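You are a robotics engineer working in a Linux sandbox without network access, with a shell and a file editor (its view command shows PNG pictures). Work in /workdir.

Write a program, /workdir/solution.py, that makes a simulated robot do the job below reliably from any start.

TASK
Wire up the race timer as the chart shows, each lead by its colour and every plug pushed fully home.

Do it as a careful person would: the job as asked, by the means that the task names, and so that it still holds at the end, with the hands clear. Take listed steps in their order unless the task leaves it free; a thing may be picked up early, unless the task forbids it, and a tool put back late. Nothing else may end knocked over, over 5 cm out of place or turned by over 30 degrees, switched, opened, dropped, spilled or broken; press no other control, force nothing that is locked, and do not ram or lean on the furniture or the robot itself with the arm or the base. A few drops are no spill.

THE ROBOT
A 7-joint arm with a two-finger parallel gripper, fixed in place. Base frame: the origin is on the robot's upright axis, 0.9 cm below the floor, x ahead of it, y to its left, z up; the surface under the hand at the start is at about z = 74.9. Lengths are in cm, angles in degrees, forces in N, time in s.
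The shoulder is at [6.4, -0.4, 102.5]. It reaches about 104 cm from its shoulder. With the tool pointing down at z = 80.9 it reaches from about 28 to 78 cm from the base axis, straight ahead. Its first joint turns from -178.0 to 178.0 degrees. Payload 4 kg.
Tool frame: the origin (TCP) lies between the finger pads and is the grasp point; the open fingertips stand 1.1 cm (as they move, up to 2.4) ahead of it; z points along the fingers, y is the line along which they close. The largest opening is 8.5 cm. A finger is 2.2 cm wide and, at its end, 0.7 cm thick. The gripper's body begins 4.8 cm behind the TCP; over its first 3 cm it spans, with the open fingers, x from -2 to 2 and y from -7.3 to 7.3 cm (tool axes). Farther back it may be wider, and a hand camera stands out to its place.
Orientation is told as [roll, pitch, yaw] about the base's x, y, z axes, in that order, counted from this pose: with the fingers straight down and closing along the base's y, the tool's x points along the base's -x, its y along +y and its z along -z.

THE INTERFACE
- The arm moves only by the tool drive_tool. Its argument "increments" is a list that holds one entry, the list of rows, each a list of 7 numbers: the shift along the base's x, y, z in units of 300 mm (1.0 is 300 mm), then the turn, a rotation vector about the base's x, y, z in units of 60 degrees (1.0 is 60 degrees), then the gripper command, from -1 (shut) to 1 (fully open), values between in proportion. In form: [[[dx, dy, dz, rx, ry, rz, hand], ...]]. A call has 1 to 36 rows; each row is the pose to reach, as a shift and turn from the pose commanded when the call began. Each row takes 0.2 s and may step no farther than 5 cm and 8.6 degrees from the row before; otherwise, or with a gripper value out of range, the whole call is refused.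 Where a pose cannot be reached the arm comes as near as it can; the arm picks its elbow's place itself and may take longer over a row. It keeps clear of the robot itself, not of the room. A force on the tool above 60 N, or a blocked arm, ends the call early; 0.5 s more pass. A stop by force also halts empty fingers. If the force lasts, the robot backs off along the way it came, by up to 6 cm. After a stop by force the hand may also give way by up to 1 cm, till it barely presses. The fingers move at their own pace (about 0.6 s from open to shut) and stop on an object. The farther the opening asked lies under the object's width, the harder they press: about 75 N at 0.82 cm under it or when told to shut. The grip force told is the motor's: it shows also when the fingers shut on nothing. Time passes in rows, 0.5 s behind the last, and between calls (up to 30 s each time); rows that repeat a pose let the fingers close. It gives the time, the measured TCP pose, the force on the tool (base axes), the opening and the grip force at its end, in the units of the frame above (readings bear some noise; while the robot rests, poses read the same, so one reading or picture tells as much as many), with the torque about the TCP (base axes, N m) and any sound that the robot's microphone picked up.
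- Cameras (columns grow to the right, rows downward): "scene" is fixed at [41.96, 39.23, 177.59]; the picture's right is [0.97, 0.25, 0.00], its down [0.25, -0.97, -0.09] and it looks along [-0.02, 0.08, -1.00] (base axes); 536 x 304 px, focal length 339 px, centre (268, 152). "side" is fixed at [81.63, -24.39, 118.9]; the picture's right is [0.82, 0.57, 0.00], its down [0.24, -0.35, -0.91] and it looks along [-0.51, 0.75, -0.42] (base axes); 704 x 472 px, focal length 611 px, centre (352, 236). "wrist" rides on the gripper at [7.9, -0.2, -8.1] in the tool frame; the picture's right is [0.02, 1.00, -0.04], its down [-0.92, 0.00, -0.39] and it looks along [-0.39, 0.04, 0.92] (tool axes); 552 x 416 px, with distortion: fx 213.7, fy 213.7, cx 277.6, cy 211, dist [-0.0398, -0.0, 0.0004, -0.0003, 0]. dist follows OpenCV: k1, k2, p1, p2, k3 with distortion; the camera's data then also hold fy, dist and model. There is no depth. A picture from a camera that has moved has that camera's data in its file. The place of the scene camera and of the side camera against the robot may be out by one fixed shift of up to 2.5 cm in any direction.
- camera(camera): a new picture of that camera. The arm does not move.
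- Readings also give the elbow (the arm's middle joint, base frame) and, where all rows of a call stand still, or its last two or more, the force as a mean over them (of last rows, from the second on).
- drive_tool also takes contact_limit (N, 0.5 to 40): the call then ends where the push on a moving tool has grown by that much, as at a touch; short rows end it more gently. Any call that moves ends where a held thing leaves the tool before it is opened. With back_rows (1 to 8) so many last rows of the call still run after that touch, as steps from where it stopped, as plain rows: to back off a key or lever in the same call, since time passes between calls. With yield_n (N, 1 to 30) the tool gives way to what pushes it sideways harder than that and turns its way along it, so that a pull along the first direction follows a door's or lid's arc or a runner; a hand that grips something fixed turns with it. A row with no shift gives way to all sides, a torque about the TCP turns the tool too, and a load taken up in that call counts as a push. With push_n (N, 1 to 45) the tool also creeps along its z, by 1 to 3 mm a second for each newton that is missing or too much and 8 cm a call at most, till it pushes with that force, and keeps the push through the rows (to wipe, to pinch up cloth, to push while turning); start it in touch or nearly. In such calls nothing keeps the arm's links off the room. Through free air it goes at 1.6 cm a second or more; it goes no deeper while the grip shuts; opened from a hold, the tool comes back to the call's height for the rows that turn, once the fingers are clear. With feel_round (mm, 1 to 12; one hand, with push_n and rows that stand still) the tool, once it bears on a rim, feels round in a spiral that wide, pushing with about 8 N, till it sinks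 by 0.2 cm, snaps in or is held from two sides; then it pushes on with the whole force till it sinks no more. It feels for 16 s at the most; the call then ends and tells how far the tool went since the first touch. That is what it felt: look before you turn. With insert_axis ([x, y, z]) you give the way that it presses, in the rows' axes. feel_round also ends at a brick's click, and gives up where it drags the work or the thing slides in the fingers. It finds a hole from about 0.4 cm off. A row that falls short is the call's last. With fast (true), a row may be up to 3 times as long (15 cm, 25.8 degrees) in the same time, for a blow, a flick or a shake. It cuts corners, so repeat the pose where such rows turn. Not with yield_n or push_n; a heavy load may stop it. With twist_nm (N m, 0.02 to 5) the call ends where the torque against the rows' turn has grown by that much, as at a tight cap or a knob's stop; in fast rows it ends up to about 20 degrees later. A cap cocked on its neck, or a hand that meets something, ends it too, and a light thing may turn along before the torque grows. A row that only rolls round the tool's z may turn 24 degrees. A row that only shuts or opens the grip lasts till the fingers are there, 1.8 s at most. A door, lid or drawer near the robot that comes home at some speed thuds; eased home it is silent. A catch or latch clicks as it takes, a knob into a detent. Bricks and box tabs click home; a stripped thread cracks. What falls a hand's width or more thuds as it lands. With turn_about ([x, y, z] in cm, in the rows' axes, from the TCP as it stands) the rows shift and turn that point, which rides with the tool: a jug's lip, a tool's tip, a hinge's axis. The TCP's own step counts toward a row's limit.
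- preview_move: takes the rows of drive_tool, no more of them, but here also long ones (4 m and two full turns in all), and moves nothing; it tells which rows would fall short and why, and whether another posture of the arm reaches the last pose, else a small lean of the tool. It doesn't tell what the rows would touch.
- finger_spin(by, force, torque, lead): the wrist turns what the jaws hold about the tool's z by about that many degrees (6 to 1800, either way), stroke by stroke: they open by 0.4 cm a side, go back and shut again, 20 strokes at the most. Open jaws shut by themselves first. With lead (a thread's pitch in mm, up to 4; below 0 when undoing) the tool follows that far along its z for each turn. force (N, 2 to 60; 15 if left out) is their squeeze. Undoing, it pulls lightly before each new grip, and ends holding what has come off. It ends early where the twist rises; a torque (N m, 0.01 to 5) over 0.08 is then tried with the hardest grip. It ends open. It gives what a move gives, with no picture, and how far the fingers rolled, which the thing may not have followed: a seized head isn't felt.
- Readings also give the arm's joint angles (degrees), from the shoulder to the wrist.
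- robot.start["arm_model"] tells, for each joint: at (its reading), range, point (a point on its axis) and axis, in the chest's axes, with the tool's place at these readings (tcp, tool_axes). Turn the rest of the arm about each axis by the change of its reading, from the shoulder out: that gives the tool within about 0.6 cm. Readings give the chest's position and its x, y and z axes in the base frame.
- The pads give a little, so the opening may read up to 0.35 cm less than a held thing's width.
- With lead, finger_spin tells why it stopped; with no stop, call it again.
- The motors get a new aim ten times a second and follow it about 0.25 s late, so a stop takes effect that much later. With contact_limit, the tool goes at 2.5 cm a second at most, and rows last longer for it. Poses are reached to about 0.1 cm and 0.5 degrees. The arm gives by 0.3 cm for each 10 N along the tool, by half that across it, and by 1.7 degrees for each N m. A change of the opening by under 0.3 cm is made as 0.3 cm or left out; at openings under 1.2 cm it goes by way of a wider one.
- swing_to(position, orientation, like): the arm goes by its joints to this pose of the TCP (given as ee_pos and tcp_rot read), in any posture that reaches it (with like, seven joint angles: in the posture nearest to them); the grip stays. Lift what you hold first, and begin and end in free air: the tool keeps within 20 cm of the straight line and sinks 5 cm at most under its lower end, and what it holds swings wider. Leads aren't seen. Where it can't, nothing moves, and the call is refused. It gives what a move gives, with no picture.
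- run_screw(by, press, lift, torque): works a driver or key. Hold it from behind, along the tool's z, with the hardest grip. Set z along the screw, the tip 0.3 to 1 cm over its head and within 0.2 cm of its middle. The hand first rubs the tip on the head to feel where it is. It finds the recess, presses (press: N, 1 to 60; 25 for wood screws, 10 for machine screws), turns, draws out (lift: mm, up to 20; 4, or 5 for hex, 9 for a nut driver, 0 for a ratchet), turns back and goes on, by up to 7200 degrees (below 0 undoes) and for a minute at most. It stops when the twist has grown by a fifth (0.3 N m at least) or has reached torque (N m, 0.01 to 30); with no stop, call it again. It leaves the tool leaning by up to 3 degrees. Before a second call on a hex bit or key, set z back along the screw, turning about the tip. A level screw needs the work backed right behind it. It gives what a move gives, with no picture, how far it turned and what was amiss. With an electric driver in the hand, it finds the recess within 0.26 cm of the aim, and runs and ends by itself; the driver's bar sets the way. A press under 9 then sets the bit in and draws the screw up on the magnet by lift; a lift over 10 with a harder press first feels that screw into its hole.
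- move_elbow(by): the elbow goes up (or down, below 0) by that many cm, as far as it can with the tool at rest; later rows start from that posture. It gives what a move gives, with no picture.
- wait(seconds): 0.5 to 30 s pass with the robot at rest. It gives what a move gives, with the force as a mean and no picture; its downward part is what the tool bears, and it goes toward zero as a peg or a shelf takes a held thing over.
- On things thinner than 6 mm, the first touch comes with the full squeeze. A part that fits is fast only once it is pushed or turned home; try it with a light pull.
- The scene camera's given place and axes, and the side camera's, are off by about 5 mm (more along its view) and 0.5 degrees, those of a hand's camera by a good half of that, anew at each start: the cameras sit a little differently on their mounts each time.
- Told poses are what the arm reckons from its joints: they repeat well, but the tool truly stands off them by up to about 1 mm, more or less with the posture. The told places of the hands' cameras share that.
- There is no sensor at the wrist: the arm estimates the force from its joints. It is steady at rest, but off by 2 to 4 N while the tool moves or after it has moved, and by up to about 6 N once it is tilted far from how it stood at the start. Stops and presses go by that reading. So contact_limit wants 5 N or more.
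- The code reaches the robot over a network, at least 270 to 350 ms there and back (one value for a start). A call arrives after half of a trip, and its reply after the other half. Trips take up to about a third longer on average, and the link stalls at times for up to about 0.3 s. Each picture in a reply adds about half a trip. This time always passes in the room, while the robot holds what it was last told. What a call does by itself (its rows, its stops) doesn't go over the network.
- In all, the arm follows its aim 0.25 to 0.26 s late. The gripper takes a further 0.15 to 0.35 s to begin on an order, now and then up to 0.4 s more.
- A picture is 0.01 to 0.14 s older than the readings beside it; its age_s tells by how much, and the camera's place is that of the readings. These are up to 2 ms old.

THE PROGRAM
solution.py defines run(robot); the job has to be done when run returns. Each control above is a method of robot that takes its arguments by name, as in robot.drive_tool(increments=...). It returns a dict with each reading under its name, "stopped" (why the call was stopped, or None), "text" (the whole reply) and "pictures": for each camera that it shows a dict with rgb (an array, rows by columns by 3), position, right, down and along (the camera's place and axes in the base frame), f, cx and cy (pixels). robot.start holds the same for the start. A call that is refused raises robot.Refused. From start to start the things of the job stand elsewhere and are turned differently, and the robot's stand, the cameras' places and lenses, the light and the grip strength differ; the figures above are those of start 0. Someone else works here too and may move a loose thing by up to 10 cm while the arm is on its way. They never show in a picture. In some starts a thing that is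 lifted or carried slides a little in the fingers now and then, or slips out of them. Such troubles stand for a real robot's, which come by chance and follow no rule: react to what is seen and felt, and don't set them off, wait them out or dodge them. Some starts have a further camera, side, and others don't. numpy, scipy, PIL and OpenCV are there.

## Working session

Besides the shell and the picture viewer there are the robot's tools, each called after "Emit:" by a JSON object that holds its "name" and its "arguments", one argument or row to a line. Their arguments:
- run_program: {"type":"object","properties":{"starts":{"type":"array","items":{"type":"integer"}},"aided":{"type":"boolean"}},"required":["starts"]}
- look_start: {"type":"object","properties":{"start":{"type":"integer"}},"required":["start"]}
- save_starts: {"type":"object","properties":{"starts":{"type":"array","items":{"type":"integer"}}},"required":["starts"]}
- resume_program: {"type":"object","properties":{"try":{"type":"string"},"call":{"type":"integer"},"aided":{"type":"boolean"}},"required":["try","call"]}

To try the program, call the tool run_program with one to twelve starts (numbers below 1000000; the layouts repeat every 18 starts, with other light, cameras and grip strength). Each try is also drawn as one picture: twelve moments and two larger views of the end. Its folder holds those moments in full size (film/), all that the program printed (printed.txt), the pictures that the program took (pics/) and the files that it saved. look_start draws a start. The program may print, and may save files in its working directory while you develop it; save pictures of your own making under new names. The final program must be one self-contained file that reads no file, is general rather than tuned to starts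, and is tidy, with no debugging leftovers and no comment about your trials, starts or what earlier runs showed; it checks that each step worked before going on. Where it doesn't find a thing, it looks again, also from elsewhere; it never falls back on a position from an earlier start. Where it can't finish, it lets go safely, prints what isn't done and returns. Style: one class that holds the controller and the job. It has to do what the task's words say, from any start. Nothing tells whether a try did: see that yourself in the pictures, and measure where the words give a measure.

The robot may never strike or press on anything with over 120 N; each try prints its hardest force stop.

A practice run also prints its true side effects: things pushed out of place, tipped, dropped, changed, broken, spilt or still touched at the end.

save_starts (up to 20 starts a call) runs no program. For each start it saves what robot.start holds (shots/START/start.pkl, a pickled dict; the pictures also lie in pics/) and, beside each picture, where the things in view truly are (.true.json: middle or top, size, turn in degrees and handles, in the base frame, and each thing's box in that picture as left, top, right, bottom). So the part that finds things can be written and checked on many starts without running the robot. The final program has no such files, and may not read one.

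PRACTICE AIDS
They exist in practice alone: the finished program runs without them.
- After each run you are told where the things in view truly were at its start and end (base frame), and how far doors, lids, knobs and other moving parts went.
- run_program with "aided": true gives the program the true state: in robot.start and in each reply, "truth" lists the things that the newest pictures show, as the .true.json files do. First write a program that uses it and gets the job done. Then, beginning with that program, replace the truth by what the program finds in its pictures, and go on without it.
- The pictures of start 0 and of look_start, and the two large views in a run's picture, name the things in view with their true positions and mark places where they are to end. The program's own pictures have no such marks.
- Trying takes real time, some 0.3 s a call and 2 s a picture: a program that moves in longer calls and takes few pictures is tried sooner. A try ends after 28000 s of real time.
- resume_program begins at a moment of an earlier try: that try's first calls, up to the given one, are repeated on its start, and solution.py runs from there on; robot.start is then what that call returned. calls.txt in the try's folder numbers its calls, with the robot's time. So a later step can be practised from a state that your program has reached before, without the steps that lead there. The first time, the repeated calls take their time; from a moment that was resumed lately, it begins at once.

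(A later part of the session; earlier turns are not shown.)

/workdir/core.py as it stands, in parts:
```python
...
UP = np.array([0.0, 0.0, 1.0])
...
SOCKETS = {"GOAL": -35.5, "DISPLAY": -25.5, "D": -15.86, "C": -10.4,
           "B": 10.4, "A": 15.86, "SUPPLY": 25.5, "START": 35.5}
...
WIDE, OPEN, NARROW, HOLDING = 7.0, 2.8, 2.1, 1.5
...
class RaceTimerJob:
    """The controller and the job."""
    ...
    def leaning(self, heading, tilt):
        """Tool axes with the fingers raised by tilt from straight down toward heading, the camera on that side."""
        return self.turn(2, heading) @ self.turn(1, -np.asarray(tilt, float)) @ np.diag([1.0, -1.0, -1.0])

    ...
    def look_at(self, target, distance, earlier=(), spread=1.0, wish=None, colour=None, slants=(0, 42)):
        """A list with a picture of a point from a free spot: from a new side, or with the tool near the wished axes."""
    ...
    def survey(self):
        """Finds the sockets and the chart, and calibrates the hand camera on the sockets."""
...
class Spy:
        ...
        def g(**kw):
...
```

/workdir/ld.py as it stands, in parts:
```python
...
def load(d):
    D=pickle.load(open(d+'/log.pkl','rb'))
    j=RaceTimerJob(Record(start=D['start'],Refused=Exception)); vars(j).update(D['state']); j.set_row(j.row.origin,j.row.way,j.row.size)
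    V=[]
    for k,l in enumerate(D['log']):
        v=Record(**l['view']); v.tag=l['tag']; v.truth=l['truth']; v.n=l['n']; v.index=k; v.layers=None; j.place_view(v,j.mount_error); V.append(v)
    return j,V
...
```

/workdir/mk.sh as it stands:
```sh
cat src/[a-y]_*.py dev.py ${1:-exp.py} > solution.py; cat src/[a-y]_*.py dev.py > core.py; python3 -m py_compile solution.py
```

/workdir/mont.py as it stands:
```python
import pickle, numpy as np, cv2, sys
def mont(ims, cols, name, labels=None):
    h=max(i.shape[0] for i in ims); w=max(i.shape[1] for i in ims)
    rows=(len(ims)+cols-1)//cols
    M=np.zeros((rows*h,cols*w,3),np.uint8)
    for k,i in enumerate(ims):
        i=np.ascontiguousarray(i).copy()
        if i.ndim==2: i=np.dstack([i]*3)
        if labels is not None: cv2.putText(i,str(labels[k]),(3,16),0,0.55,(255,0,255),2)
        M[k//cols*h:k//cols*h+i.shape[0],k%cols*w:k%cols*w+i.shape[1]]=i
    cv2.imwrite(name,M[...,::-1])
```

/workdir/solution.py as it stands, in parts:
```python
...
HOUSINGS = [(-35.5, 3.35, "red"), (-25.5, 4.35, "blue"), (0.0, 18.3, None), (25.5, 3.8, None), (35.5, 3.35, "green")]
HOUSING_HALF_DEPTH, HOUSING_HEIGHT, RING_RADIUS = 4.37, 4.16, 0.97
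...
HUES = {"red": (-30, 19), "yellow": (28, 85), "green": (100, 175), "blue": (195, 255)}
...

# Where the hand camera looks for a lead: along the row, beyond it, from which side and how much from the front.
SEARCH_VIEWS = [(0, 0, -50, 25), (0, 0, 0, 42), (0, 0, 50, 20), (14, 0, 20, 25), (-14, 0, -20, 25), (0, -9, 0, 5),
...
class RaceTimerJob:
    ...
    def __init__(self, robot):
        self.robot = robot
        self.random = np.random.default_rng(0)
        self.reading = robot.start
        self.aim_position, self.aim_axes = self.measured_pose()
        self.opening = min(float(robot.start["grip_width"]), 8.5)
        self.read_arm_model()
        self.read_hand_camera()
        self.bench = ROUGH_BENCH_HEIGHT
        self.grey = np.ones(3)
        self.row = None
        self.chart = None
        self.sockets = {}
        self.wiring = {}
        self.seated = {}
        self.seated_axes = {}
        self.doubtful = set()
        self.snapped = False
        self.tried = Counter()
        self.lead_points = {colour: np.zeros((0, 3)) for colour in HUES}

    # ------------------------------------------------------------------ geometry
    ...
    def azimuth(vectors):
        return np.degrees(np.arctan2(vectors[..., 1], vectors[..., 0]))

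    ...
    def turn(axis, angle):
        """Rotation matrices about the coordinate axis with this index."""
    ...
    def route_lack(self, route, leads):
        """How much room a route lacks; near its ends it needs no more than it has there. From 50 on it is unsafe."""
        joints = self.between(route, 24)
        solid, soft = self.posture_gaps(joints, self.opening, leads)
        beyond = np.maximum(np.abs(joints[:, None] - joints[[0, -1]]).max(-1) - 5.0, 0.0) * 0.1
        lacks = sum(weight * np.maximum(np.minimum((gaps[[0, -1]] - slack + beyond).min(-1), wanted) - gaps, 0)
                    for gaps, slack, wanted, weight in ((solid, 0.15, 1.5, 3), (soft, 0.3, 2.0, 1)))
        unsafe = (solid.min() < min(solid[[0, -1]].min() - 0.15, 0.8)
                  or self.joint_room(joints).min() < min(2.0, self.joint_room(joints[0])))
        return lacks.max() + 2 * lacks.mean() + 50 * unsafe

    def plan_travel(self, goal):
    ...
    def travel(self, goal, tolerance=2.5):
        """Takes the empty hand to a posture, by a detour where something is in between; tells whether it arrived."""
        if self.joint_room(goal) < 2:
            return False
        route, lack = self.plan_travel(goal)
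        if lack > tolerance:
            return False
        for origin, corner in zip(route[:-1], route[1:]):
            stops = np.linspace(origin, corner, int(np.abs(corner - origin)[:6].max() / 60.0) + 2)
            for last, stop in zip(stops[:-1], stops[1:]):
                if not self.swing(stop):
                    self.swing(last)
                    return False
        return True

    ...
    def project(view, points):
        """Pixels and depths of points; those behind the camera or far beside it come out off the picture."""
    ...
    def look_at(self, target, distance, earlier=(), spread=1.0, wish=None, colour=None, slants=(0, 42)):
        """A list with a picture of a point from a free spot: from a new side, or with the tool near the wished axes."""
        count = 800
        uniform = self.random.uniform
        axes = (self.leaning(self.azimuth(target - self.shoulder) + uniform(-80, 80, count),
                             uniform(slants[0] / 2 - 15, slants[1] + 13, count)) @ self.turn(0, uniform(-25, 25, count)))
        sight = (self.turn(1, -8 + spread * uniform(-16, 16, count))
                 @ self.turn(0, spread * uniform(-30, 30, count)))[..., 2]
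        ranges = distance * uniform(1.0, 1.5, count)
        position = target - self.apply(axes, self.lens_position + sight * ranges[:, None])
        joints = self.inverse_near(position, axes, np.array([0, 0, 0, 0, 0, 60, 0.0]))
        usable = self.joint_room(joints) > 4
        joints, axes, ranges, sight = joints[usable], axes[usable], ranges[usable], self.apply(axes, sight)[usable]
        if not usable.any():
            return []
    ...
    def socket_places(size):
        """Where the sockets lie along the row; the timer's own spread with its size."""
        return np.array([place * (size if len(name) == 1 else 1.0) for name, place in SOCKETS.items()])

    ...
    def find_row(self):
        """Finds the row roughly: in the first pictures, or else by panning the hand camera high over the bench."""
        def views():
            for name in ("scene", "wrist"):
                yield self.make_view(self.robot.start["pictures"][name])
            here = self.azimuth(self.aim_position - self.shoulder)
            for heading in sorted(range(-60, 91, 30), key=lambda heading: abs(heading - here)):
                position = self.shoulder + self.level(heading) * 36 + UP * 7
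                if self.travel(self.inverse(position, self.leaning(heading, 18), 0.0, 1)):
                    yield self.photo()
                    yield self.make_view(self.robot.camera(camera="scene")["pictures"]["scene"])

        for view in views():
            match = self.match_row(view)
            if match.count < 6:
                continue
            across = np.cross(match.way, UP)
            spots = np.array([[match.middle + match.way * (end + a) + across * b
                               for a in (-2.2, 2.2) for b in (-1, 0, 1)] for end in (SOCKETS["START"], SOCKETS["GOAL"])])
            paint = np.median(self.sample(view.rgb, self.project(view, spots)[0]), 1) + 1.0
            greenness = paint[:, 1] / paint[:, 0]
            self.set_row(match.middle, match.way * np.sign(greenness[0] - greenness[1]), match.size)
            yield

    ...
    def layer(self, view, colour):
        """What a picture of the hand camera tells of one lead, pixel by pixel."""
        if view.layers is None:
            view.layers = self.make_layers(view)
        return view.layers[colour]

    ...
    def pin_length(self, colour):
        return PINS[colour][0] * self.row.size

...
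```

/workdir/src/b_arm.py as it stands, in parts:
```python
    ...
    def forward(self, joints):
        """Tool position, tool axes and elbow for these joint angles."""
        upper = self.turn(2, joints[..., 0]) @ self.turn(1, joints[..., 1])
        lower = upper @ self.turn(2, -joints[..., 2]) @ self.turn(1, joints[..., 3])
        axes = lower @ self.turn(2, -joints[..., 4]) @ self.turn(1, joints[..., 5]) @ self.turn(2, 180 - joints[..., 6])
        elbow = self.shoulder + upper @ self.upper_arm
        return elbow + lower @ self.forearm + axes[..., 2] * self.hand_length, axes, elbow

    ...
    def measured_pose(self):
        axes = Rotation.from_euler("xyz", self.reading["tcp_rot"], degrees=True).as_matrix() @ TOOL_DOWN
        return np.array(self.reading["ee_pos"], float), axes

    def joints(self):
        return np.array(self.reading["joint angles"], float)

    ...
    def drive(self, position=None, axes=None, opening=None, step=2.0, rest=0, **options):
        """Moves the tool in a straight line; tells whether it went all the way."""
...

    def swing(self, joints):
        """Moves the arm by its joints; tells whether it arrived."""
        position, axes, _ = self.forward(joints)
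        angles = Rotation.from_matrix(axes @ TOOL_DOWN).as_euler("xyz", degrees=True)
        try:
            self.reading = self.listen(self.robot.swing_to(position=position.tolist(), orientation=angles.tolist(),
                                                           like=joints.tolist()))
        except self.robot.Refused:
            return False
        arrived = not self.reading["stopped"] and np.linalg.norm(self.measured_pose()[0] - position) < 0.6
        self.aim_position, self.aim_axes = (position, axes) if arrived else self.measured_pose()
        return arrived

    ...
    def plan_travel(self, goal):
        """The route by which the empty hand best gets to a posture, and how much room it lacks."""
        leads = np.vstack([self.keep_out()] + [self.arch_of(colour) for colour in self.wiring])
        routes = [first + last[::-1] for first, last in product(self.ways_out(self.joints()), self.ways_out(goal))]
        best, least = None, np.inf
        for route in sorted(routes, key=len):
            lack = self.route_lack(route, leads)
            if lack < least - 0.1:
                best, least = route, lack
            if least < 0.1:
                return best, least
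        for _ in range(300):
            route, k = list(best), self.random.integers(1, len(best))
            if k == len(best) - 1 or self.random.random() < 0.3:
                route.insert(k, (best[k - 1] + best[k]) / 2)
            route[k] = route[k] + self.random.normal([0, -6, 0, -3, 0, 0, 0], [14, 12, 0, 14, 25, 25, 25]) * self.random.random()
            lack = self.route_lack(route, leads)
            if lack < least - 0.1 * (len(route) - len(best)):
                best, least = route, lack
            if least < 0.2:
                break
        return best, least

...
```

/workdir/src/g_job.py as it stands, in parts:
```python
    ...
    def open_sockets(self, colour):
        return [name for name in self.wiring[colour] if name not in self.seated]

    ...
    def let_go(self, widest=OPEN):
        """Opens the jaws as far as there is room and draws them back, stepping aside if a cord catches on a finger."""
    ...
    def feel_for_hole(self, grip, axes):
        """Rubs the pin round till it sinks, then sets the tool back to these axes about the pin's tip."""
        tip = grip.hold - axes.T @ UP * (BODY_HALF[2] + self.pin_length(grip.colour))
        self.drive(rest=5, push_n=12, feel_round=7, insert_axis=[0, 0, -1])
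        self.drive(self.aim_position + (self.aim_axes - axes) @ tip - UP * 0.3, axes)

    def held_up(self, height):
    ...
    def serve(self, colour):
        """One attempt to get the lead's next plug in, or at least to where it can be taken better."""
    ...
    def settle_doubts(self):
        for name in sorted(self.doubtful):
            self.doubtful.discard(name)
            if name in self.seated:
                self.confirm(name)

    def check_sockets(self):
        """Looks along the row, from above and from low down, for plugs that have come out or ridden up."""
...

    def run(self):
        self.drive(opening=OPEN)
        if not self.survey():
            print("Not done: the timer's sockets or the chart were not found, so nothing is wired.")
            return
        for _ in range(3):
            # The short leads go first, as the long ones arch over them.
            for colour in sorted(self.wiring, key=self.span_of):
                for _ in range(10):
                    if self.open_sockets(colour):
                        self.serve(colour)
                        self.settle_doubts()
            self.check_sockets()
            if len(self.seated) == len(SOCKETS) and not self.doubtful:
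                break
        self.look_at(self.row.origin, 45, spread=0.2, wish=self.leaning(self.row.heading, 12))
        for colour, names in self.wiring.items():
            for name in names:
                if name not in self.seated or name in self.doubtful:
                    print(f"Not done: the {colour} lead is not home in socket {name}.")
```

View /workdir/v/a.png

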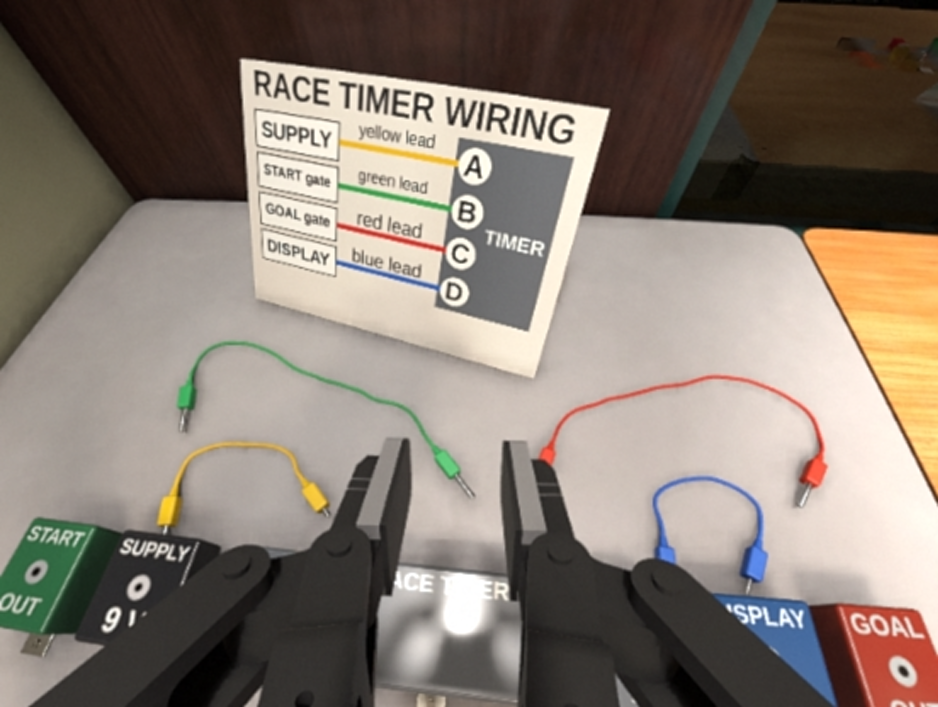

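```bash
cd /workdir && python3 - <<'E'
def rep(a,b):
    global s
    assert s.count(a)==1,a
    s=s.replace(a,b)
p='src/b_arm.py'; s=open(p).read()
rep('''    def swing(self, joints):
        """Moves the arm by its joints; tells whether it arrived."""
        position, axes, _ = self.forward(joints)
''','''    def swing(self, joints, pose=None):
        """Moves the arm by its joints to a posture, or to a pose in that posture; tells whether it arrived."""
        position, axes = pose or self.forward(joints)[:2]
''')
rep('''            route[k] = route[k] + self.random.normal([0, -6, 0, -3, 0, 0, 0], [14, 12, 0, 14, 25, 25, 25]) * self.random.random()
''','''            nudge = self.random.normal([0, -6, 0, -3, 0, 0, 0], [14, 12, 0, 14, 25, 25, 25])
            route[k] = route[k] + nudge * self.random.random()
''')
open(p,'w').write(s)
p='src/g_job.py'; s=open(p).read()
rep('''        self.drive(self.aim_position + (self.aim_axes - axes) @ tip - UP * 0.3, axes)
''','''        self.swing(self.joints(), self.measured_pose())
        self.drive(self.aim_position + (self.aim_axes - axes) @ tip - UP * 0.3, axes)
''')
rep('''"""Rubs the pin round till it sinks, then sets the tool back to these axes about the pin's tip."""''','''"""Rubs the pin round till it sinks, relaxes the arm and sets the tool back to these axes about the pin's tip."""''')
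a=s.index('    def run(self):')
s=s[:a]+'''    def wire_up(self):
        """One round over the leads that are still loose; the short ones go first, as the long ones arch over them."""
        for colour in sorted(self.wiring, key=self.span_of):
            for _ in range(10):
                if self.open_sockets(colour):
                    self.serve(colour)
                    self.settle_doubts()
        self.check_sockets()

    def run(self):
        self.drive(opening=OPEN)
        if not (self.survey() or self.survey()):
            print("Not done: the timer's sockets or the chart were not found, so nothing is wired.")
            return
        for _ in range(4):
            try:
                self.wire_up()
            except (self.robot.Refused, ValueError) as error:
                print(f"A step had to be given up: {error}")
                self.let_go()
                continue
            if len(self.seated) == len(SOCKETS) and not self.doubtful:
                break
        self.look_at(self.row.origin, 45, spread=0.2, wish=self.leaning(self.row.heading, 12))
        for colour, names in self.wiring.items():
            for name in names:
                if name not in self.seated or name in self.doubtful:
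                    print(f"Not done: the {colour} lead is not home in socket {name}.")
'''
open(p,'w').write(s)
E
cat src/*.py | awk 'length>120{print FILENAME": "FNR": "length": "$0}' | cut -c1-170; grep -h -B3 "TRAVEL failed" runs/019_*/dev.txt | grep -c CHOSEN; grep -h -B1 "TRAVEL failed" runs/019_*/dev.txt | grep -v "TRAVEL\|^--" | cut -c1-100 | awk '{print $1,$2}' | sort -k2 -n | tr '\n' ' '; grep -h REFUSED runs/019_*/dev.txt | cut -c1-200
```

```text
-: 315: 121:         rows = [np.r_[shift * share / 30.0, spin * share / 60.0, self.opening / 4.25 - 1.0].tolist() for share in shares]
-: 425: 121:         axes = Rotation.from_matrix(np.array([picture["right"], picture["down"], picture["along"]], float).T).as_matrix()
-: 471: 121:                              uniform(slants[0] / 2 - 15, slants[1] + 13, count)) @ self.turn(0, uniform(-25, 25, count)))
-: 484: 122:                  - np.maximum(slant - slants[1], 0) - 3 * np.maximum(slants[0] - slant, 0) - 15 * np.maximum(3 - soft, 0))
-: 573: 121:                   np.array([HOUSING_HALF_DEPTH, half, HOUSING_HEIGHT]) * size, paint) for place, half, paint in HOUSINGS]
-: 597: 121:                                for a in (-2.2, 2.2) for b in (-1, 0, 1)] for end in (SOCKETS["START"], SOCKETS["GOAL"])])
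-: 646: 121:         off = np.array([(x, y + rise, 0.0) for y in heights for x, rise in ((-9.5, 0), (8.7, 0), (-4, -1.8), (4, -1.8))])
-: 650: 121:             pixels, depth = self.project(view, origin[:, None] + points @ np.swapaxes(axes, 1, 2) * guesses[:, 3:, None])
-: 697: 124:         for along, turned, tilt in ((20, 55, 5), (22, -20, 40), (14, -65, 10), (-20, -55, 5), (-22, 20, 40), (-14, 65, 10)):
-: 736: 123:         rings = np.hypot(on_top[..., :1], on_top[..., 1:2] - self.socket_places(self.row.size)).min(-1) < RING_RADIUS - 0.2
-: 749: 121:             cover = np.minimum((tint - 2) / (0.42 * brightness + 2), tint / (0.85 * ndimage.maximum_filter(tint, 5) + 1))
-: 935: 121:         return any((np.all([self.layer(view, colour).faint for view in views], 0) & near).sum() > 250 for colour in HUES)
-: 1107: 121:         """What it costs that the hand turns on these ways (rows of poses), above all if its cord gets wound round it."""
-: 1140: 121:         plug = places[..., None, :] + pin[..., None, :] * np.linspace(-1, 0.9 + self.pin_length(grip.colour), 4)[:, None]
-: 1156: 122:             costs += 5 * strain + 10 * strain ** 2 + 1.5 * np.maximum(0.75 * spans[:, [0, -1]].min(-1) - spans.min(-1), 0)
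-: 1386: 121:         """Rubs the pin round till it sinks, relaxes the arm and sets the tool back to these axes about the pin's tip."""
-: 1416: 121:         """Lowers the held plug to where the tool has it home, feeling for the hole if need be; tells whether it took."""
0
#104 swing #11 swing #125 swing #127 swing #15 swing #245 swing #313 swing #383 swing #401 swing #406 swing #413 swing #443 swing #454 swing #460 swing #462 swing #495 swing #626 swing #69 swing LACK 0.92 LACK 1.05 LACK 1.52 LACK 1.57 LACK 1.59 LACK 1.59 LACK 1.65 LACK 1.78 LACK 1.86 LACK 1.95 LACK 2.00 LACK 2.05 LACK 2.44 LACK 2.51 LACK 50.00 LACK 50.00   #412 REFUSED swing_to it found no way there; nothing moved [ 73.02   7.02  -5.35  66.85   4.91  11.32 -65.44]
  #124 REFUSED swing_to it found no way there; nothing moved [ 87.38  16.65   0.   122.61  48.88  16.27 -80.72]
  #126 REFUSED swing_to it found no way there; nothing moved [ 89.38  18.62   0.   117.31  37.24  24.21 -66.58]
  #312 REFUSED swing_to it found no way there; nothing moved [ 79.99   3.33   0.    59.04   0.84  91.83 -67.64]
  #400 REFUSED swing_to it found no way there; nothing moved [ 89.11  14.9    0.    97.78  -3.06  50.94 -74.73]
  #442 REFUSED swing_to it found no way there; nothing moved [ 72.55   0.18   0.    40.57  29.75  56.36 -80.26]
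  #405 REFUSED swing_to it found no way there; nothing moved [ 86.43   7.38   0.    89.11  20.78  41.84 -78.4 ]
  #625 REFUSED swing_to it found no way there; nothing moved [ 79.42   5.73   0.    62.72   8.94 101.31 -34.65]
  #103 REFUSED swing_to it found no way there; nothing moved [ 89.1   13.08   0.   130.02 -61.07 -11.71  36.17]
  #14 REFUSED swing_to it found no way there; nothing moved [ 86.36  15.2    0.   140.09  -9.96  -7.73  11.76]
  #68 REFUSED swing_to it found no way there; nothing moved [ 89.68  -2.54   0.    89.4    3.46  58.34 -64.39]
  #382 REFUSED swing_to it found no way there; nothing moved [ 90.22  15.19   0.   108.48  -8.27  37.26 -49.97]
  #453 REFUSED swing_to it found no way there; nothing moved [ 86.5   16.17   0.   120.09  35.95  25.41 -57.07]
  #494 REFUSED swing_to it found no way there; nothing moved [ 91.23  14.45   0.    99.37  32.57  63.42 -40.63]
  #10 REFUSED swing_to it found no way there; nothing moved [ 86.58  17.16   0.   124.79 -26.77  15.81  26.7 ]
  #244 REFUSED swing_to it found no way there; nothing moved [ 87.72   4.78   0.    76.75  14.5   72.2  -66.31]
  #459 REFUSED swing_to it found no way there; nothing moved [ 80.35   0.75   0.    87.47   2.83  81.53 -26.16]
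  #461 REFUSED swing_to it found no way there; nothing moved [ 82.99  14.04   0.    70.09   5.88  90.39 -32.9 ]
```

```bash
cd /workdir && ./mk.sh && cat > t33.py <<'E'
from ld import *
import re
def gaps(j,q):
    position, axes, elbow = j.forward(q); wrist = position - axes[..., 2] * j.hand_length
    d=lambda p:np.hypot(p[...,0]+5,p[...,1]-18.3)
    return d(elbow),np.min([d(elbow+(wrist-elbow)*t) for t in np.linspace(0,1,11)],0),d(wrist)
ok=[]
for dd in sorted(glob.glob('runs/019_*')):
    D=pickle.load(open(dd+'/log.pkl','rb')); j=RaceTimerJob(Record(start=D['start'],Refused=Exception))
    last=None
    for l in open(dd+'/dev.txt'):
        m=re.search(r' q (\[.*?\])',l)
        if m:
            q=np.array(eval(m.group(1)),float)
            if ' swing ' in l and last is not None: ok.append([g.min() for g in gaps(j,np.linspace(last,q,12))])
            last=q
        if 'REFUSED' in l:
            q=np.array(l.split('[')[1].split(']')[0].split(),float)
            print(dd[-2:],np.array(gaps(j,q)),np.array([g.min() for g in gaps(j,np.linspace(last,q,12))]))
ok=np.array(ok); print(len(ok),np.sort(ok[:,1])[:60])
E
OMP_NUM_THREADS=1 python3 t33.py
```

```text
t4 [19.35 15.73 24.59] [16.83 15.63 24.59]
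55 [14.18 12.61 18.87] [12.92 12.61 18.87]
55 [13.23 12.11 20.4 ] [12.52 12.11 20.4 ]
55 [20.41 14.53 19.86] [15.94 14.23 19.86]
55 [14.42 12.14 24.41] [14.42 12.14 22.34]
56 [22.16 16.25 17.14] [14.42 13.99 17.14]
58 [18.01 12.77 22.53] [15.12 12.55 22.53]
58 [19.33 14.82 22.43] [18.75 14.82 22.43]
t6 [15.13 11.85 15.19] [12.65 11.85 15.19]
62 [14.85 12.62 13.72] [14.58 12.62 13.72]
62 [23.57 11.53 15.75] [16.39 11.53 15.75]
62 [14.16 11.74 21.72] [13.92 11.74 19.51]
63 [14.54 12.91 19.86] [13.34 12.91 19.86]
63 [14.28 11.42 23.21] [14.28 11.42 23.21]
71 [14.24 12.88 18.56] [13.8  12.88 18.56]
71 [19.29 12.32 20.39] [16.27 12.32 20.39]
71 [21.73 14.45 20.97] [19.81 14.45 20.97]
71 [15.78 14.08 27.9 ] [15.78 14.08 27.9 ]
2925 [ 9.9  10.74 11.39 11.4  11.4  11.53 11.53 11.55 11.55 11.62 11.62 11.67 11.67 11.69 11.69 11.74 11.88 11.88 11.93 11.93 12.04 12.04 12.04 12.05 12.05 12.08 12.08 12.1  12.13 12.13 12.13 12.13 12.16 12.16 12.18 12.18
 12.19 12.19 12.23 12.23 12.23 12.26 12.27 12.27 12.28 12.28 12.32 12.32 12.32 12.33 12.33 12.33 12.35 12.39 12.39 12.4  12.42 12.42 12.42 12.42]
```

```bash
cd /workdir && python3 - <<'E'
import glob
F={p:open(p).read() for p in glob.glob('src/*.py')}
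def rep(a,b):
    hits=[p for p in F if a in F[p]]
    assert len(hits)==1 and F[hits[0]].count(a)==1,a
    F[hits[0]]=F[hits[0]].replace(a,b)
rep('''        rows = [np.r_[shift * share / 30.0, spin * share / 60.0, self.opening / 4.25 - 1.0].tolist() for share in shares]
''','''        hand = self.opening / 4.25 - 1.0
        rows = [np.r_[shift * share / 30.0, spin * share / 60.0, hand].tolist() for share in shares]
''')
rep('''        axes = Rotation.from_matrix(np.array([picture["right"], picture["down"], picture["along"]], float).T).as_matrix()
''','''        axes = Rotation.from_matrix(np.column_stack([picture["right"], picture["down"], picture["along"]])).as_matrix()
''')
rep('''        axes = (self.leaning(self.azimuth(target - self.shoulder) + uniform(-80, 80, count),
                             uniform(slants[0] / 2 - 15, slants[1] + 13, count)) @ self.turn(0, uniform(-25, 25, count)))
''','''        headings = self.azimuth(target - self.shoulder) + uniform(-80, 80, count)
        tilts = uniform(slants[0] / 2 - 15, slants[1] + 13, count)
        axes = self.leaning(headings, tilts) @ self.turn(0, uniform(-25, 25, count))
''')
rep('''                 - np.maximum(slant - slants[1], 0) - 3 * np.maximum(slants[0] - slant, 0) - 15 * np.maximum(3 - soft, 0))
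''','''                 - np.maximum(slant - slants[1], 0) - 3 * np.maximum(slants[0] - slant, 0)
                 - 15 * np.maximum(3 - soft, 0))
''')
rep('''                  np.array([HOUSING_HALF_DEPTH, half, HOUSING_HEIGHT]) * size, paint) for place, half, paint in HOUSINGS]
''','''                  np.array([HOUSING_HALF_DEPTH, half, HOUSING_HEIGHT]) * size, paint)
                 for place, half, paint in HOUSINGS]
''')
rep('''            spots = np.array([[match.middle + match.way * (end + a) + across * b
                               for a in (-2.2, 2.2) for b in (-1, 0, 1)] for end in (SOCKETS["START"], SOCKETS["GOAL"])])
''','''            spots = np.array([[match.middle + match.way * (SOCKETS[gate] + a) + across * b
                               for a in (-2.2, 2.2) for b in (-1, 0, 1)] for gate in ("START", "GOAL")])
''')
rep('''        off = np.array([(x, y + rise, 0.0) for y in heights for x, rise in ((-9.5, 0), (8.7, 0), (-4, -1.8), (4, -1.8))])
''','''        off = np.array([(x, y - drop, 0.0) for y in heights for x, drop in ((-9.5, 0), (8.7, 0), (-4, 1.8), (4, 1.8))])
''')
rep('''            pixels, depth = self.project(view, origin[:, None] + points @ np.swapaxes(axes, 1, 2) * guesses[:, 3:, None])
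''','''            places = origin[:, None] + points @ np.swapaxes(axes, 1, 2) * guesses[:, 3:, None]
            pixels, depth = self.project(view, places)
''')
rep('''        for along, turned, tilt in ((20, 55, 5), (22, -20, 40), (14, -65, 10), (-20, -55, 5), (-22, 20, 40), (-14, 65, 10)):
''','''        for along, turned, tilt in SURVEY_VIEWS:
''')
rep('''# Where the hand camera looks for a lead:''','''# Where the hand camera looks at the sockets: along the row, with the hand turned and tilted by so much.
SURVEY_VIEWS = [(20, 55, 5), (22, -20, 40), (14, -65, 10), (-20, -55, 5), (-22, 20, 40), (-14, 65, 10)]

# Where the hand camera looks for a lead:''')
rep('''        rings = np.hypot(on_top[..., :1], on_top[..., 1:2] - self.socket_places(self.row.size)).min(-1) < RING_RADIUS - 0.2
''','''        to_sockets = np.hypot(on_top[..., :1], on_top[..., 1:2] - self.socket_places(self.row.size))
        rings = to_sockets.min(-1) < RING_RADIUS - 0.2
''')
rep('''            cover = np.minimum((tint - 2) / (0.42 * brightness + 2), tint / (0.85 * ndimage.maximum_filter(tint, 5) + 1))
''','''            strongest = ndimage.maximum_filter(tint, 5)
            cover = np.minimum((tint - 2) / (0.42 * brightness + 2), tint / (0.85 * strongest + 1))
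''')
rep('''        return any((np.all([self.layer(view, colour).faint for view in views], 0) & near).sum() > 250 for colour in HUES)
''','''        return any(np.all([self.layer(view, colour).faint[near] for view in views], 0).sum() > 250 for colour in HUES)
''')
rep('''"""What it costs that the hand turns on these ways (rows of poses), above all if its cord gets wound round it."""''','''"""What it costs that the hand turns on these ways (rows of poses), above all if the cord winds round it."""''')
rep('''        plug = places[..., None, :] + pin[..., None, :] * np.linspace(-1, 0.9 + self.pin_length(grip.colour), 4)[:, None]
''','''        extent = np.linspace(-1, 0.9 + self.pin_length(grip.colour), 4)
        plug = places[..., None, :] + pin[..., None, :] * extent[:, None]
''')
rep('''            costs += 5 * strain + 10 * strain ** 2 + 1.5 * np.maximum(0.75 * spans[:, [0, -1]].min(-1) - spans.min(-1), 0)
''','''            crowding = np.maximum(0.75 * spans[:, [0, -1]].min(-1) - spans.min(-1), 0)
            costs += 5 * strain + 10 * strain ** 2 + 1.5 * crowding
''')
rep('''"""Rubs the pin round till it sinks, relaxes the arm and sets the tool back to these axes about the pin's tip."""''','''"""Rubs the pin round till it sinks, relaxes the arm and turns the tool back to these axes about the tip."""''')
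rep('''"""Lowers the held plug to where the tool has it home, feeling for the hole if need be; tells whether it took."""''','''"""Lowers the plug to where the tool has it home, feeling for the hole if need be; tells whether it took."""''')
rep('''        self.tried = Counter()
''','''        self.tried = Counter()
        self.unreached = []
''')
rep('''        return lacks.max() + 2 * lacks.mean() + 50 * unsafe
''','''        failed_before = any(np.abs(joints - posture)[:, :4].max(-1).min() < 6 for posture in self.unreached[-4:])
        return lacks.max() + 2 * lacks.mean() + 1.5 * failed_before + 50 * unsafe
''')
rep('''                if not self.swing(stop):
                    self.swing(last)
''','''                if not self.swing(stop):
                    self.unreached.append(stop)
                    self.swing(last)
''')
for p in F: open(p,'w').write(F[p])
E
cat src/*.py | awk 'length>120' | wc -l; cat src/*.py > solution.py; python3 -m pyflakes solution.py 2>&1 | head; python3 - <<'E'
import re,ast
s=open('/workdir/solution.py').read()
t=ast.parse(s)
names=[n.id for node in t.body if isinstance(node,ast.Assign) for n in ast.walk(node.targets[0]) if isinstance(n,ast.Name)]
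print([n for n in names if len(re.findall(r'\b'+n+r'\b',s))<2])
ms=re.findall(r'def (\w+)',s); print([m for m in ms if len(re.findall(r'\b'+m+r'\b',s))<2])
print(len(s.split('\n')))
E
```

```text
0
python3.13: No module named pyflakes
[]
['__init__']
1594
```

Emit:
{"name": "run_program", "arguments": {
  "starts": [1008,1009,1010,1011,1012,1013,1014,1015,1016,1017,1018,1019]
}}

```text
start 1008: the program ran to its end; ended at 1073 s after 505 calls; force stops 0; side effects: none; picture: runs/021_start1008/film.png
truly, at the start (base frame, cm): yellow timer lead middle [41.3, 62.5, 75.4]; yellow plug middle [33.5, 61.3, 75.7], turned -31.0 degrees; yellow plug middle [42.6, 54.3, 75.7], turned -37.0 degrees; green timer lead middle [33.8, 68.5, 75.2]; green plug middle [17.8, 66.8, 75.7], turned -24.0 degrees; green plug middle [38.0, 55.8, 75.7], turned -68.0 degrees; red timer lead middle [63.3, 40.7, 75.4]; red plug middle [68.0, 24.0, 75.7], turned -41.0 degrees; red plug middle [46.3, 45.2, 75.7], turned -46.0 degrees; blue timer lead middle [58.7, 39.4, 75.3]; blue plug middle [62.7, 35.3, 75.7], turned -10.0 degrees; blue plug middle [55.4, 30.8, 75.7], turned 2.0 degrees
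truly, at the end (base frame, cm): yellow timer lead middle [19.4, 55.1, 86.8]; yellow plug middle [15.7, 57.9, 80.6], turned 7.0 degrees; yellow plug middle [22.8, 51.3, 80.6], turned 12.0 degrees; green timer lead middle [18.1, 57.9, 89.6]; green plug middle [8.4, 64.7, 79.6], turned -3.0 degrees; green plug middle [26.8, 47.6, 79.6], turned 7.0 degrees; red timer lead middle [52.0, 24.3, 89.5]; red plug middle [60.4, 16.4, 79.6], turned -53.0 degrees; red plug middle [42.0, 33.4, 79.6], turned -83.0 degrees; blue timer lead middle [50.2, 27.1, 86.7]; blue plug middle [53.1, 23.2, 80.4], turned -92.0 degrees; blue plug middle [46.0, 29.8, 80.4], turned -33.0 degrees

start 1009: the program ran to its end; ended at 1217 s after 526 calls; force stops 0; side effects: none; picture: runs/021_start1009/film.png
truly, at the start (base frame, cm): yellow timer lead middle [23.9, 62.0, 74.3]; yellow plug middle [16.9, 58.2, 74.7], turned -15.0 degrees; yellow plug middle [27.2, 54.8, 74.7], turned -24.0 degrees; green timer lead middle [28.0, 65.4, 74.3]; green plug middle [13.5, 70.7, 74.7], turned -53.0 degrees; green plug middle [34.6, 49.7, 74.7], turned -46.0 degrees; red timer lead middle [61.6, 41.3, 74.3]; red plug middle [62.0, 23.7, 74.7], turned -48.0 degrees; red plug middle [45.9, 46.2, 74.7], turned -48.0 degrees; blue timer lead middle [62.5, 39.4, 74.3]; blue plug middle [57.9, 32.8, 74.7], turned -83.0 degrees; blue plug middle [55.4, 43.5, 74.7], turned -74.0 degrees
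truly, at the end (base frame, cm): yellow timer lead middle [13.9, 50.0, 85.5]; yellow plug middle [10.2, 53.4, 79.5], turned 11.0 degrees; yellow plug middle [18.1, 47.1, 79.6], turned 54.0 degrees; green timer lead middle [11.6, 53.3, 83.7]; green plug middle [2.4, 59.7, 78.6], turned -19.0 degrees; green plug middle [22.2, 43.7, 78.6], turned 16.0 degrees; red timer lead middle [47.8, 22.7, 89.0]; red plug middle [57.7, 15.1, 78.6], turned -42.0 degrees; red plug middle [38.0, 31.0, 78.6], turned -89.0 degrees; blue timer lead middle [47.2, 25.1, 85.4]; blue plug middle [49.9, 21.4, 79.3], turned -90.0 degrees; blue plug middle [42.1, 27.7, 79.3], turned -97.0 degrees

start 1010: the program ran to its end; ended at 978 s after 445 calls; force stops 0; side effects: none; picture: runs/021_start1010/film.png
truly, at the start (base frame, cm): yellow timer lead middle [39.9, 65.6, 74.6]; yellow plug middle [33.5, 65.5, 75.0], turned -23.0 degrees; yellow plug middle [37.9, 59.8, 75.0], turned -90.0 degrees; green timer lead middle [43.0, 61.5, 74.6]; green plug middle [32.3, 78.4, 75.0], turned -114.0 degrees; green plug middle [37.0, 49.2, 75.0], turned -110.0 degrees; red timer lead middle [68.4, 27.9, 74.6]; red plug middle [69.1, 10.9, 75.0], turned -68.0 degrees; red plug middle [53.2, 34.8, 75.0], turned -50.0 degrees; blue timer lead middle [58.9, 27.3, 74.6]; blue plug middle [56.7, 21.0, 75.0], turned -85.0 degrees; blue plug middle [50.7, 28.7, 75.0], turned -54.0 degrees; wiring chart middle [68.9, 48.0, 88.0], turned -53.0 degrees
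truly, at the end (base frame, cm): yellow timer lead middle [22.8, 52.3, 84.9]; yellow plug middle [21.8, 57.0, 79.8], turned -148.0 degrees; yellow plug middle [27.2, 48.1, 79.7], turned -107.0 degrees; green timer lead middle [24.9, 56.1, 88.1]; green plug middle [16.7, 65.6, 78.7], turned -60.0 degrees; green plug middle [30.0, 43.7, 78.7], turned -69.0 degrees; red timer lead middle [43.8, 14.6, 86.7]; red plug middle [53.6, 5.0, 78.7], turned -49.0 degrees; red plug middle [40.3, 26.9, 78.7], turned -93.0 degrees; blue timer lead middle [46.6, 19.2, 84.8]; blue plug middle [48.4, 13.5, 79.5], turned -113.0 degrees; blue plug middle [43.0, 22.4, 79.5], turned 103.0 degrees

start 1011: the program ran to its end; ended at 1106 s after 517 calls; force stops 0; side effects: none; picture: runs/021_start1011/film.png
truly, at the start (base frame, cm): yellow timer lead middle [33.2, 62.1, 75.1]; yellow plug middle [23.7, 63.9, 75.5], turned -83.0 degrees; yellow plug middle [32.6, 54.6, 75.5], turned -55.0 degrees; green timer lead middle [32.9, 67.0, 75.0]; green plug middle [16.9, 68.8, 75.5], turned -29.0 degrees; green plug middle [35.9, 51.2, 75.5], turned -54.0 degrees; red timer lead middle [64.1, 36.1, 75.0]; red plug middle [72.1, 19.2, 75.5], turned -29.0 degrees; red plug middle [46.8, 38.9, 75.5], turned -37.0 degrees; blue timer lead middle [60.9, 31.7, 75.1]; blue plug middle [60.9, 23.4, 75.5], turned -46.0 degrees; blue plug middle [52.4, 31.6, 75.5], turned -44.0 degrees
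truly, at the end (base frame, cm): yellow timer lead middle [16.4, 51.2, 86.5]; yellow plug middle [12.9, 53.7, 80.4], turned 14.0 degrees; yellow plug middle [20.7, 47.9, 80.4], turned 43.0 degrees; green timer lead middle [14.6, 51.4, 89.6]; green plug middle [4.8, 59.7, 79.4], turned -7.0 degrees; green plug middle [25.1, 44.7, 79.4], turned 13.0 degrees; red timer lead middle [50.2, 23.4, 89.0]; red plug middle [61.9, 17.4, 79.4], turned -51.0 degrees; red plug middle [41.6, 32.5, 79.4], turned -87.0 degrees; blue timer lead middle [49.8, 26.5, 86.5]; blue plug middle [53.8, 23.4, 80.1], turned 36.0 degrees; blue plug middle [45.9, 29.3, 80.1], turned 14.0 degrees

start 1012: the program ran to its end; ended at 1257 s after 541 calls; force stops 0; side effects: none; picture: runs/021_start1012/film.png
truly, at the start (base frame, cm): yellow timer lead middle [36.0, 72.0, 74.5]; yellow plug middle [31.0, 72.2, 74.9], turned -18.0 degrees; yellow plug middle [33.1, 64.0, 74.9], turned -61.0 degrees; green timer lead middle [32.3, 77.2, 74.4]; green plug middle [20.5, 77.6, 74.9], turned 7.0 degrees; green plug middle [41.2, 58.7, 74.9], turned 5.0 degrees; red timer lead middle [59.4, 42.0, 74.4]; red plug middle [63.1, 24.8, 74.9], turned -35.0 degrees; red plug middle [43.3, 43.0, 74.9], turned -37.0 degrees; blue timer lead middle [58.2, 39.5, 74.5]; blue plug middle [57.6, 32.2, 74.9], turned -36.0 degrees; blue plug middle [51.0, 36.4, 74.9], turned -36.0 degrees
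truly, at the end (base frame, cm): yellow timer lead middle [19.9, 58.3, 85.3]; yellow plug middle [15.2, 61.2, 79.7], turned -64.0 degrees; yellow plug middle [21.9, 53.5, 79.6], turned -69.0 degrees; green timer lead middle [20.2, 61.2, 87.4]; green plug middle [8.7, 68.7, 78.7], turned -28.0 degrees; green plug middle [25.4, 49.5, 78.7], turned -69.0 degrees; red timer lead middle [44.6, 23.1, 87.4]; red plug middle [55.3, 15.1, 78.7], turned -44.0 degrees; red plug middle [38.6, 34.3, 78.7], turned -99.0 degrees; blue timer lead middle [46.0, 26.4, 85.8]; blue plug middle [48.7, 22.7, 79.4], turned -98.0 degrees; blue plug middle [42.1, 30.3, 79.4], turned -124.0 degrees

start 1013: the program ran to its end; ended at 1163 s after 514 calls; force stops 0; side effects: none; picture: runs/021_start1013/film.png
truly, at the start (base frame, cm): yellow timer lead middle [40.6, 43.9, 74.4]; yellow plug middle [36.1, 48.6, 74.8], turned -114.0 degrees; yellow plug middle [33.8, 45.3, 74.8], turned -134.0 degrees; green timer lead middle [49.6, 54.4, 74.3]; green plug middle [35.0, 59.2, 74.8], turned -41.0 degrees; green plug middle [52.2, 36.7, 74.8], turned -8.0 degrees; red timer lead middle [65.4, 16.8, 74.4]; red plug middle [61.3, 0.5, 74.8], turned -72.0 degrees; red plug middle [52.8, 23.6, 74.8], turned -61.0 degrees; blue timer lead middle [61.6, 19.3, 74.4]; blue plug middle [62.5, 13.8, 74.8], turned -56.0 degrees; blue plug middle [52.3, 16.7, 74.8], turned -42.0 degrees
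truly, at the end (base frame, cm): yellow timer lead middle [24.7, 42.3, 85.6]; yellow plug middle [21.4, 44.9, 79.7], turned 19.0 degrees; yellow plug middle [26.8, 37.0, 79.8], turned 44.0 degrees; green timer lead middle [26.0, 43.9, 87.0]; green plug middle [15.8, 53.2, 78.7], turned -51.0 degrees; green plug middle [29.9, 32.5, 78.7], turned 14.0 degrees; red timer lead middle [48.6, 2.6, 85.8]; red plug middle [55.8, -5.5, 78.7], turned 75.0 degrees; red plug middle [41.7, 15.1, 78.7], turned -7.0 degrees; blue timer lead middle [47.4, 6.2, 86.0]; blue plug middle [50.1, 2.7, 79.7], turned -178.0 degrees; blue plug middle [44.8, 10.6, 79.5], turned -166.0 degrees

start 1014: the program ran to its end; ended at 1067 s after 492 calls; force stops 0; side effects: none; picture: runs/021_start1014/film.png
truly, at the start (base frame, cm): yellow timer lead middle [30.4, 70.1, 75.1]; yellow plug middle [22.6, 67.7, 75.5], turned -50.0 degrees; yellow plug middle [30.4, 62.6, 75.5], turned -36.0 degrees; green timer lead middle [30.4, 73.3, 75.0]; green plug middle [17.8, 68.4, 75.5], turned 11.0 degrees; green plug middle [41.3, 62.2, 75.5], turned -46.0 degrees; red timer lead middle [65.9, 47.6, 75.0]; red plug middle [76.2, 29.8, 75.5], turned -5.0 degrees; red plug middle [49.5, 48.9, 75.5], turned -28.0 degrees; blue timer lead middle [65.7, 40.4, 75.1]; blue plug middle [62.4, 34.2, 75.5], turned -71.0 degrees; blue plug middle [56.9, 42.1, 75.5], turned -83.0 degrees
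truly, at the end (base frame, cm): yellow timer lead middle [17.4, 55.4, 86.7]; yellow plug middle [13.5, 57.7, 80.5], turned 2.0 degrees; yellow plug middle [21.0, 51.9, 80.5], turned -48.0 degrees; green timer lead middle [15.8, 59.5, 84.7]; green plug middle [5.6, 63.9, 79.5], turned 3.0 degrees; green plug middle [25.4, 48.6, 79.5], turned 18.0 degrees; red timer lead middle [50.5, 26.8, 89.6]; red plug middle [61.8, 20.5, 79.5], turned -41.0 degrees; red plug middle [42.0, 35.8, 79.5], turned -78.0 degrees; blue timer lead middle [49.9, 29.9, 86.7]; blue plug middle [53.9, 26.6, 80.2], turned -38.0 degrees; blue plug middle [46.3, 32.4, 80.3], turned 61.0 degrees

start 1015: the program ran to its end; ended at 1256 s after 557 calls; force stops 0; side effects: none; picture: runs/021_start1015/film.png
truly, at the start (base frame, cm): yellow timer lead middle [56.3, 52.6, 73.7]; yellow plug middle [49.5, 51.1, 74.1], turned -22.0 degrees; yellow plug middle [57.7, 43.9, 74.1], turned -26.0 degrees; green timer lead middle [60.1, 54.6, 73.6]; green plug middle [44.1, 59.6, 74.1], turned -67.0 degrees; green plug middle [60.3, 39.1, 74.1], turned -46.0 degrees; red timer lead middle [78.5, 18.4, 73.6]; red plug middle [83.7, 3.2, 74.1], turned -64.0 degrees; red plug middle [63.8, 20.8, 74.1], turned -11.0 degrees; blue timer lead middle [76.4, 15.1, 73.7]; blue plug middle [70.0, 9.8, 74.1], turned -74.0 degrees; blue plug middle [70.4, 17.0, 74.1], turned -70.0 degrees
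truly, at the end (base frame, cm): yellow timer lead middle [39.6, 44.4, 84.5]; yellow plug middle [36.1, 48.3, 78.7], turned -6.0 degrees; yellow plug middle [42.0, 39.4, 78.7], turned -27.0 degrees; green timer lead middle [38.6, 46.2, 86.7]; green plug middle [30.6, 56.6, 77.7], turned -40.0 degrees; green plug middle [44.9, 35.2, 77.7], turned -16.0 degrees; red timer lead middle [66.2, 11.5, 84.5]; red plug middle [70.0, -2.4, 77.7], turned -21.0 degrees; red plug middle [55.7, 19.0, 77.7], turned -35.0 degrees; blue timer lead middle [60.5, 9.8, 83.8]; blue plug middle [64.4, 5.9, 78.5], turned -61.0 degrees; blue plug middle [58.5, 14.7, 78.5], turned 174.0 degrees

start 1016: the program ran to its end; ended at 1028 s after 470 calls; force stops 0; side effects: none; picture: runs/021_start1016/film.png
truly, at the start (base frame, cm): yellow timer lead middle [17.0, 62.8, 75.0]; yellow plug middle [9.2, 60.5, 75.4], turned -23.0 degrees; yellow plug middle [22.5, 54.4, 75.4], turned 10.0 degrees; green timer lead middle [25.4, 67.3, 74.9]; green plug middle [8.0, 75.0, 75.4], turned -63.0 degrees; green plug middle [35.9, 48.6, 75.4], turned 6.0 degrees; red timer lead middle [63.3, 43.0, 74.9]; red plug middle [66.5, 30.4, 75.4], turned -71.0 degrees; red plug middle [43.9, 45.2, 75.4], turned -55.0 degrees; blue timer lead middle [56.1, 34.5, 75.0]; blue plug middle [55.3, 27.8, 75.4], turned -59.0 degrees; blue plug middle [48.1, 32.4, 75.4], turned -39.0 degrees
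truly, at the end (base frame, cm): yellow timer lead middle [11.7, 51.3, 86.2]; yellow plug middle [7.3, 53.5, 80.2], turned 14.0 degrees; yellow plug middle [15.3, 47.7, 80.2], turned -12.0 degrees; green timer lead middle [9.0, 51.3, 89.3]; green plug middle [-0.9, 59.3, 79.2], turned -15.0 degrees; green plug middle [19.7, 44.6, 79.2], turned 20.0 degrees; red timer lead middle [45.3, 19.9, 82.8]; red plug middle [56.9, 18.0, 79.2], turned -44.0 degrees; red plug middle [36.3, 32.7, 79.2], turned -86.0 degrees; blue timer lead middle [45.3, 27.4, 86.1]; blue plug middle [48.8, 23.8, 80.0], turned -91.0 degrees; blue plug middle [40.7, 29.6, 80.0], turned -25.0 degrees

start 1017: the program ran to its end; ended at 1231 s after 542 calls; force stops 0; side effects: none; picture: runs/021_start1017/film.png
truly, at the start (base frame, cm): yellow timer lead middle [44.5, 55.1, 73.6]; yellow plug middle [37.0, 53.1, 74.0], turned -41.0 degrees; yellow plug middle [45.4, 46.6, 74.0], turned -18.0 degrees; green timer lead middle [43.4, 69.6, 73.5]; green plug middle [25.2, 76.4, 74.0], turned -62.0 degrees; green plug middle [54.0, 51.8, 74.0], turned 6.0 degrees; red timer lead middle [75.3, 40.6, 73.5]; red plug middle [78.6, 23.3, 74.0], turned -43.0 degrees; red plug middle [59.9, 43.0, 74.0], turned -32.0 degrees; blue timer lead middle [63.9, 35.6, 73.6]; blue plug middle [68.7, 26.7, 74.0], turned 0.0 degrees; blue plug middle [54.5, 35.1, 74.0], turned -48.0 degrees
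truly, at the end (base frame, cm): yellow timer lead middle [27.8, 49.4, 84.8]; yellow plug middle [23.9, 52.3, 78.7], turned 5.0 degrees; yellow plug middle [31.2, 45.2, 78.8], turned -4.0 degrees; green timer lead middle [25.3, 49.2, 87.4]; green plug middle [16.8, 59.4, 77.8], turned -54.0 degrees; green plug middle [34.9, 41.6, 77.8], turned 4.0 degrees; red timer lead middle [57.4, 17.3, 87.5]; red plug middle [67.5, 9.7, 77.8], turned 2.0 degrees; red plug middle [49.4, 27.4, 77.8], turned -24.0 degrees; blue timer lead middle [58.0, 20.8, 84.5]; blue plug middle [60.4, 16.6, 78.5], turned -94.0 degrees; blue plug middle [53.1, 23.7, 78.5], turned -74.0 degrees

start 1018: the program ran to its end; ended at 910 s after 414 calls; force stops 0; side effects: none; picture: runs/021_start1018/film.png
truly, at the start (base frame, cm): yellow timer lead middle [58.1, 8.5, 73.7]; yellow plug middle [53.8, 15.6, 74.1], turned -107.0 degrees; yellow plug middle [51.5, 5.4, 74.1], turned -118.0 degrees; green timer lead middle [65.9, 14.0, 73.6]; green plug middle [50.2, 20.1, 74.1], turned -59.0 degrees; green plug middle [63.4, -1.6, 74.1], turned -68.0 degrees; red timer lead middle [62.3, -27.8, 73.6]; red plug middle [55.0, -38.7, 74.1], turned -128.0 degrees; red plug middle [56.9, -7.1, 74.1], turned -144.0 degrees; blue timer lead middle [60.5, -20.0, 73.9]; blue plug middle [55.0, -27.3, 74.1], turned -76.0 degrees; blue plug middle [54.7, -15.0, 74.1], turned -78.0 degrees; wiring chart middle [78.5, -17.2, 86.2], turned -102.0 degrees
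truly, at the end (base frame, cm): yellow timer lead middle [40.8, 18.6, 84.6]; yellow plug middle [40.7, 23.5, 78.7], turned -8.0 degrees; yellow plug middle [40.2, 13.0, 78.7], turned -2.0 degrees; green timer lead middle [37.6, 20.4, 86.0]; green plug middle [41.1, 33.4, 77.8], turned -82.0 degrees; green plug middle [40.0, 7.8, 77.8], turned -22.0 degrees; red timer lead middle [41.7, -26.4, 82.7]; red plug middle [38.0, -37.5, 77.8], turned -107.0 degrees; red plug middle [39.1, -11.9, 77.8], turned 142.0 degrees; blue timer lead middle [39.0, -22.6, 84.6]; blue plug middle [38.4, -27.5, 78.5], turned -177.0 degrees; blue plug middle [38.9, -17.0, 78.5], turned -172.0 degrees

start 1019: the program ran to its end; ended at 1058 s after 485 calls; force stops 0; side effects: none; picture: runs/021_start1019/film.png
truly, at the start (base frame, cm): yellow timer lead middle [33.5, 64.5, 73.9]; yellow plug middle [25.4, 59.1, 74.3], turned -45.0 degrees; yellow plug middle [35.5, 59.5, 74.3], turned -34.0 degrees; green timer lead middle [44.4, 64.2, 73.8]; green plug middle [28.2, 67.0, 74.3], turned -42.0 degrees; green plug middle [46.4, 47.2, 74.3], turned -52.0 degrees; red timer lead middle [59.4, 29.1, 73.9]; red plug middle [63.2, 14.2, 74.3], turned -54.0 degrees; red plug middle [43.9, 29.2, 74.3], turned -18.0 degrees; blue timer lead middle [56.8, 31.5, 73.9]; blue plug middle [50.2, 28.6, 74.3], turned -119.0 degrees; blue plug middle [52.4, 39.7, 74.3], turned -130.0 degrees
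truly, at the end (base frame, cm): yellow timer lead middle [19.2, 52.3, 85.2]; yellow plug middle [16.3, 56.4, 79.0], turned -6.0 degrees; yellow plug middle [22.1, 48.1, 79.1], turned 24.0 degrees; green timer lead middle [20.6, 56.6, 87.2]; green plug middle [10.5, 64.7, 78.1], turned -47.0 degrees; green plug middle [25.1, 43.8, 78.1], turned -75.0 degrees; red timer lead middle [41.1, 15.0, 86.6]; red plug middle [51.2, 6.4, 78.1], turned -45.0 degrees; red plug middle [36.7, 27.3, 78.1], turned -105.0 degrees; blue timer lead middle [42.9, 19.3, 84.8]; blue plug middle [45.5, 14.6, 78.8], turned -109.0 degrees; blue plug middle [39.7, 23.0, 78.8], turned 80.0 degrees
```

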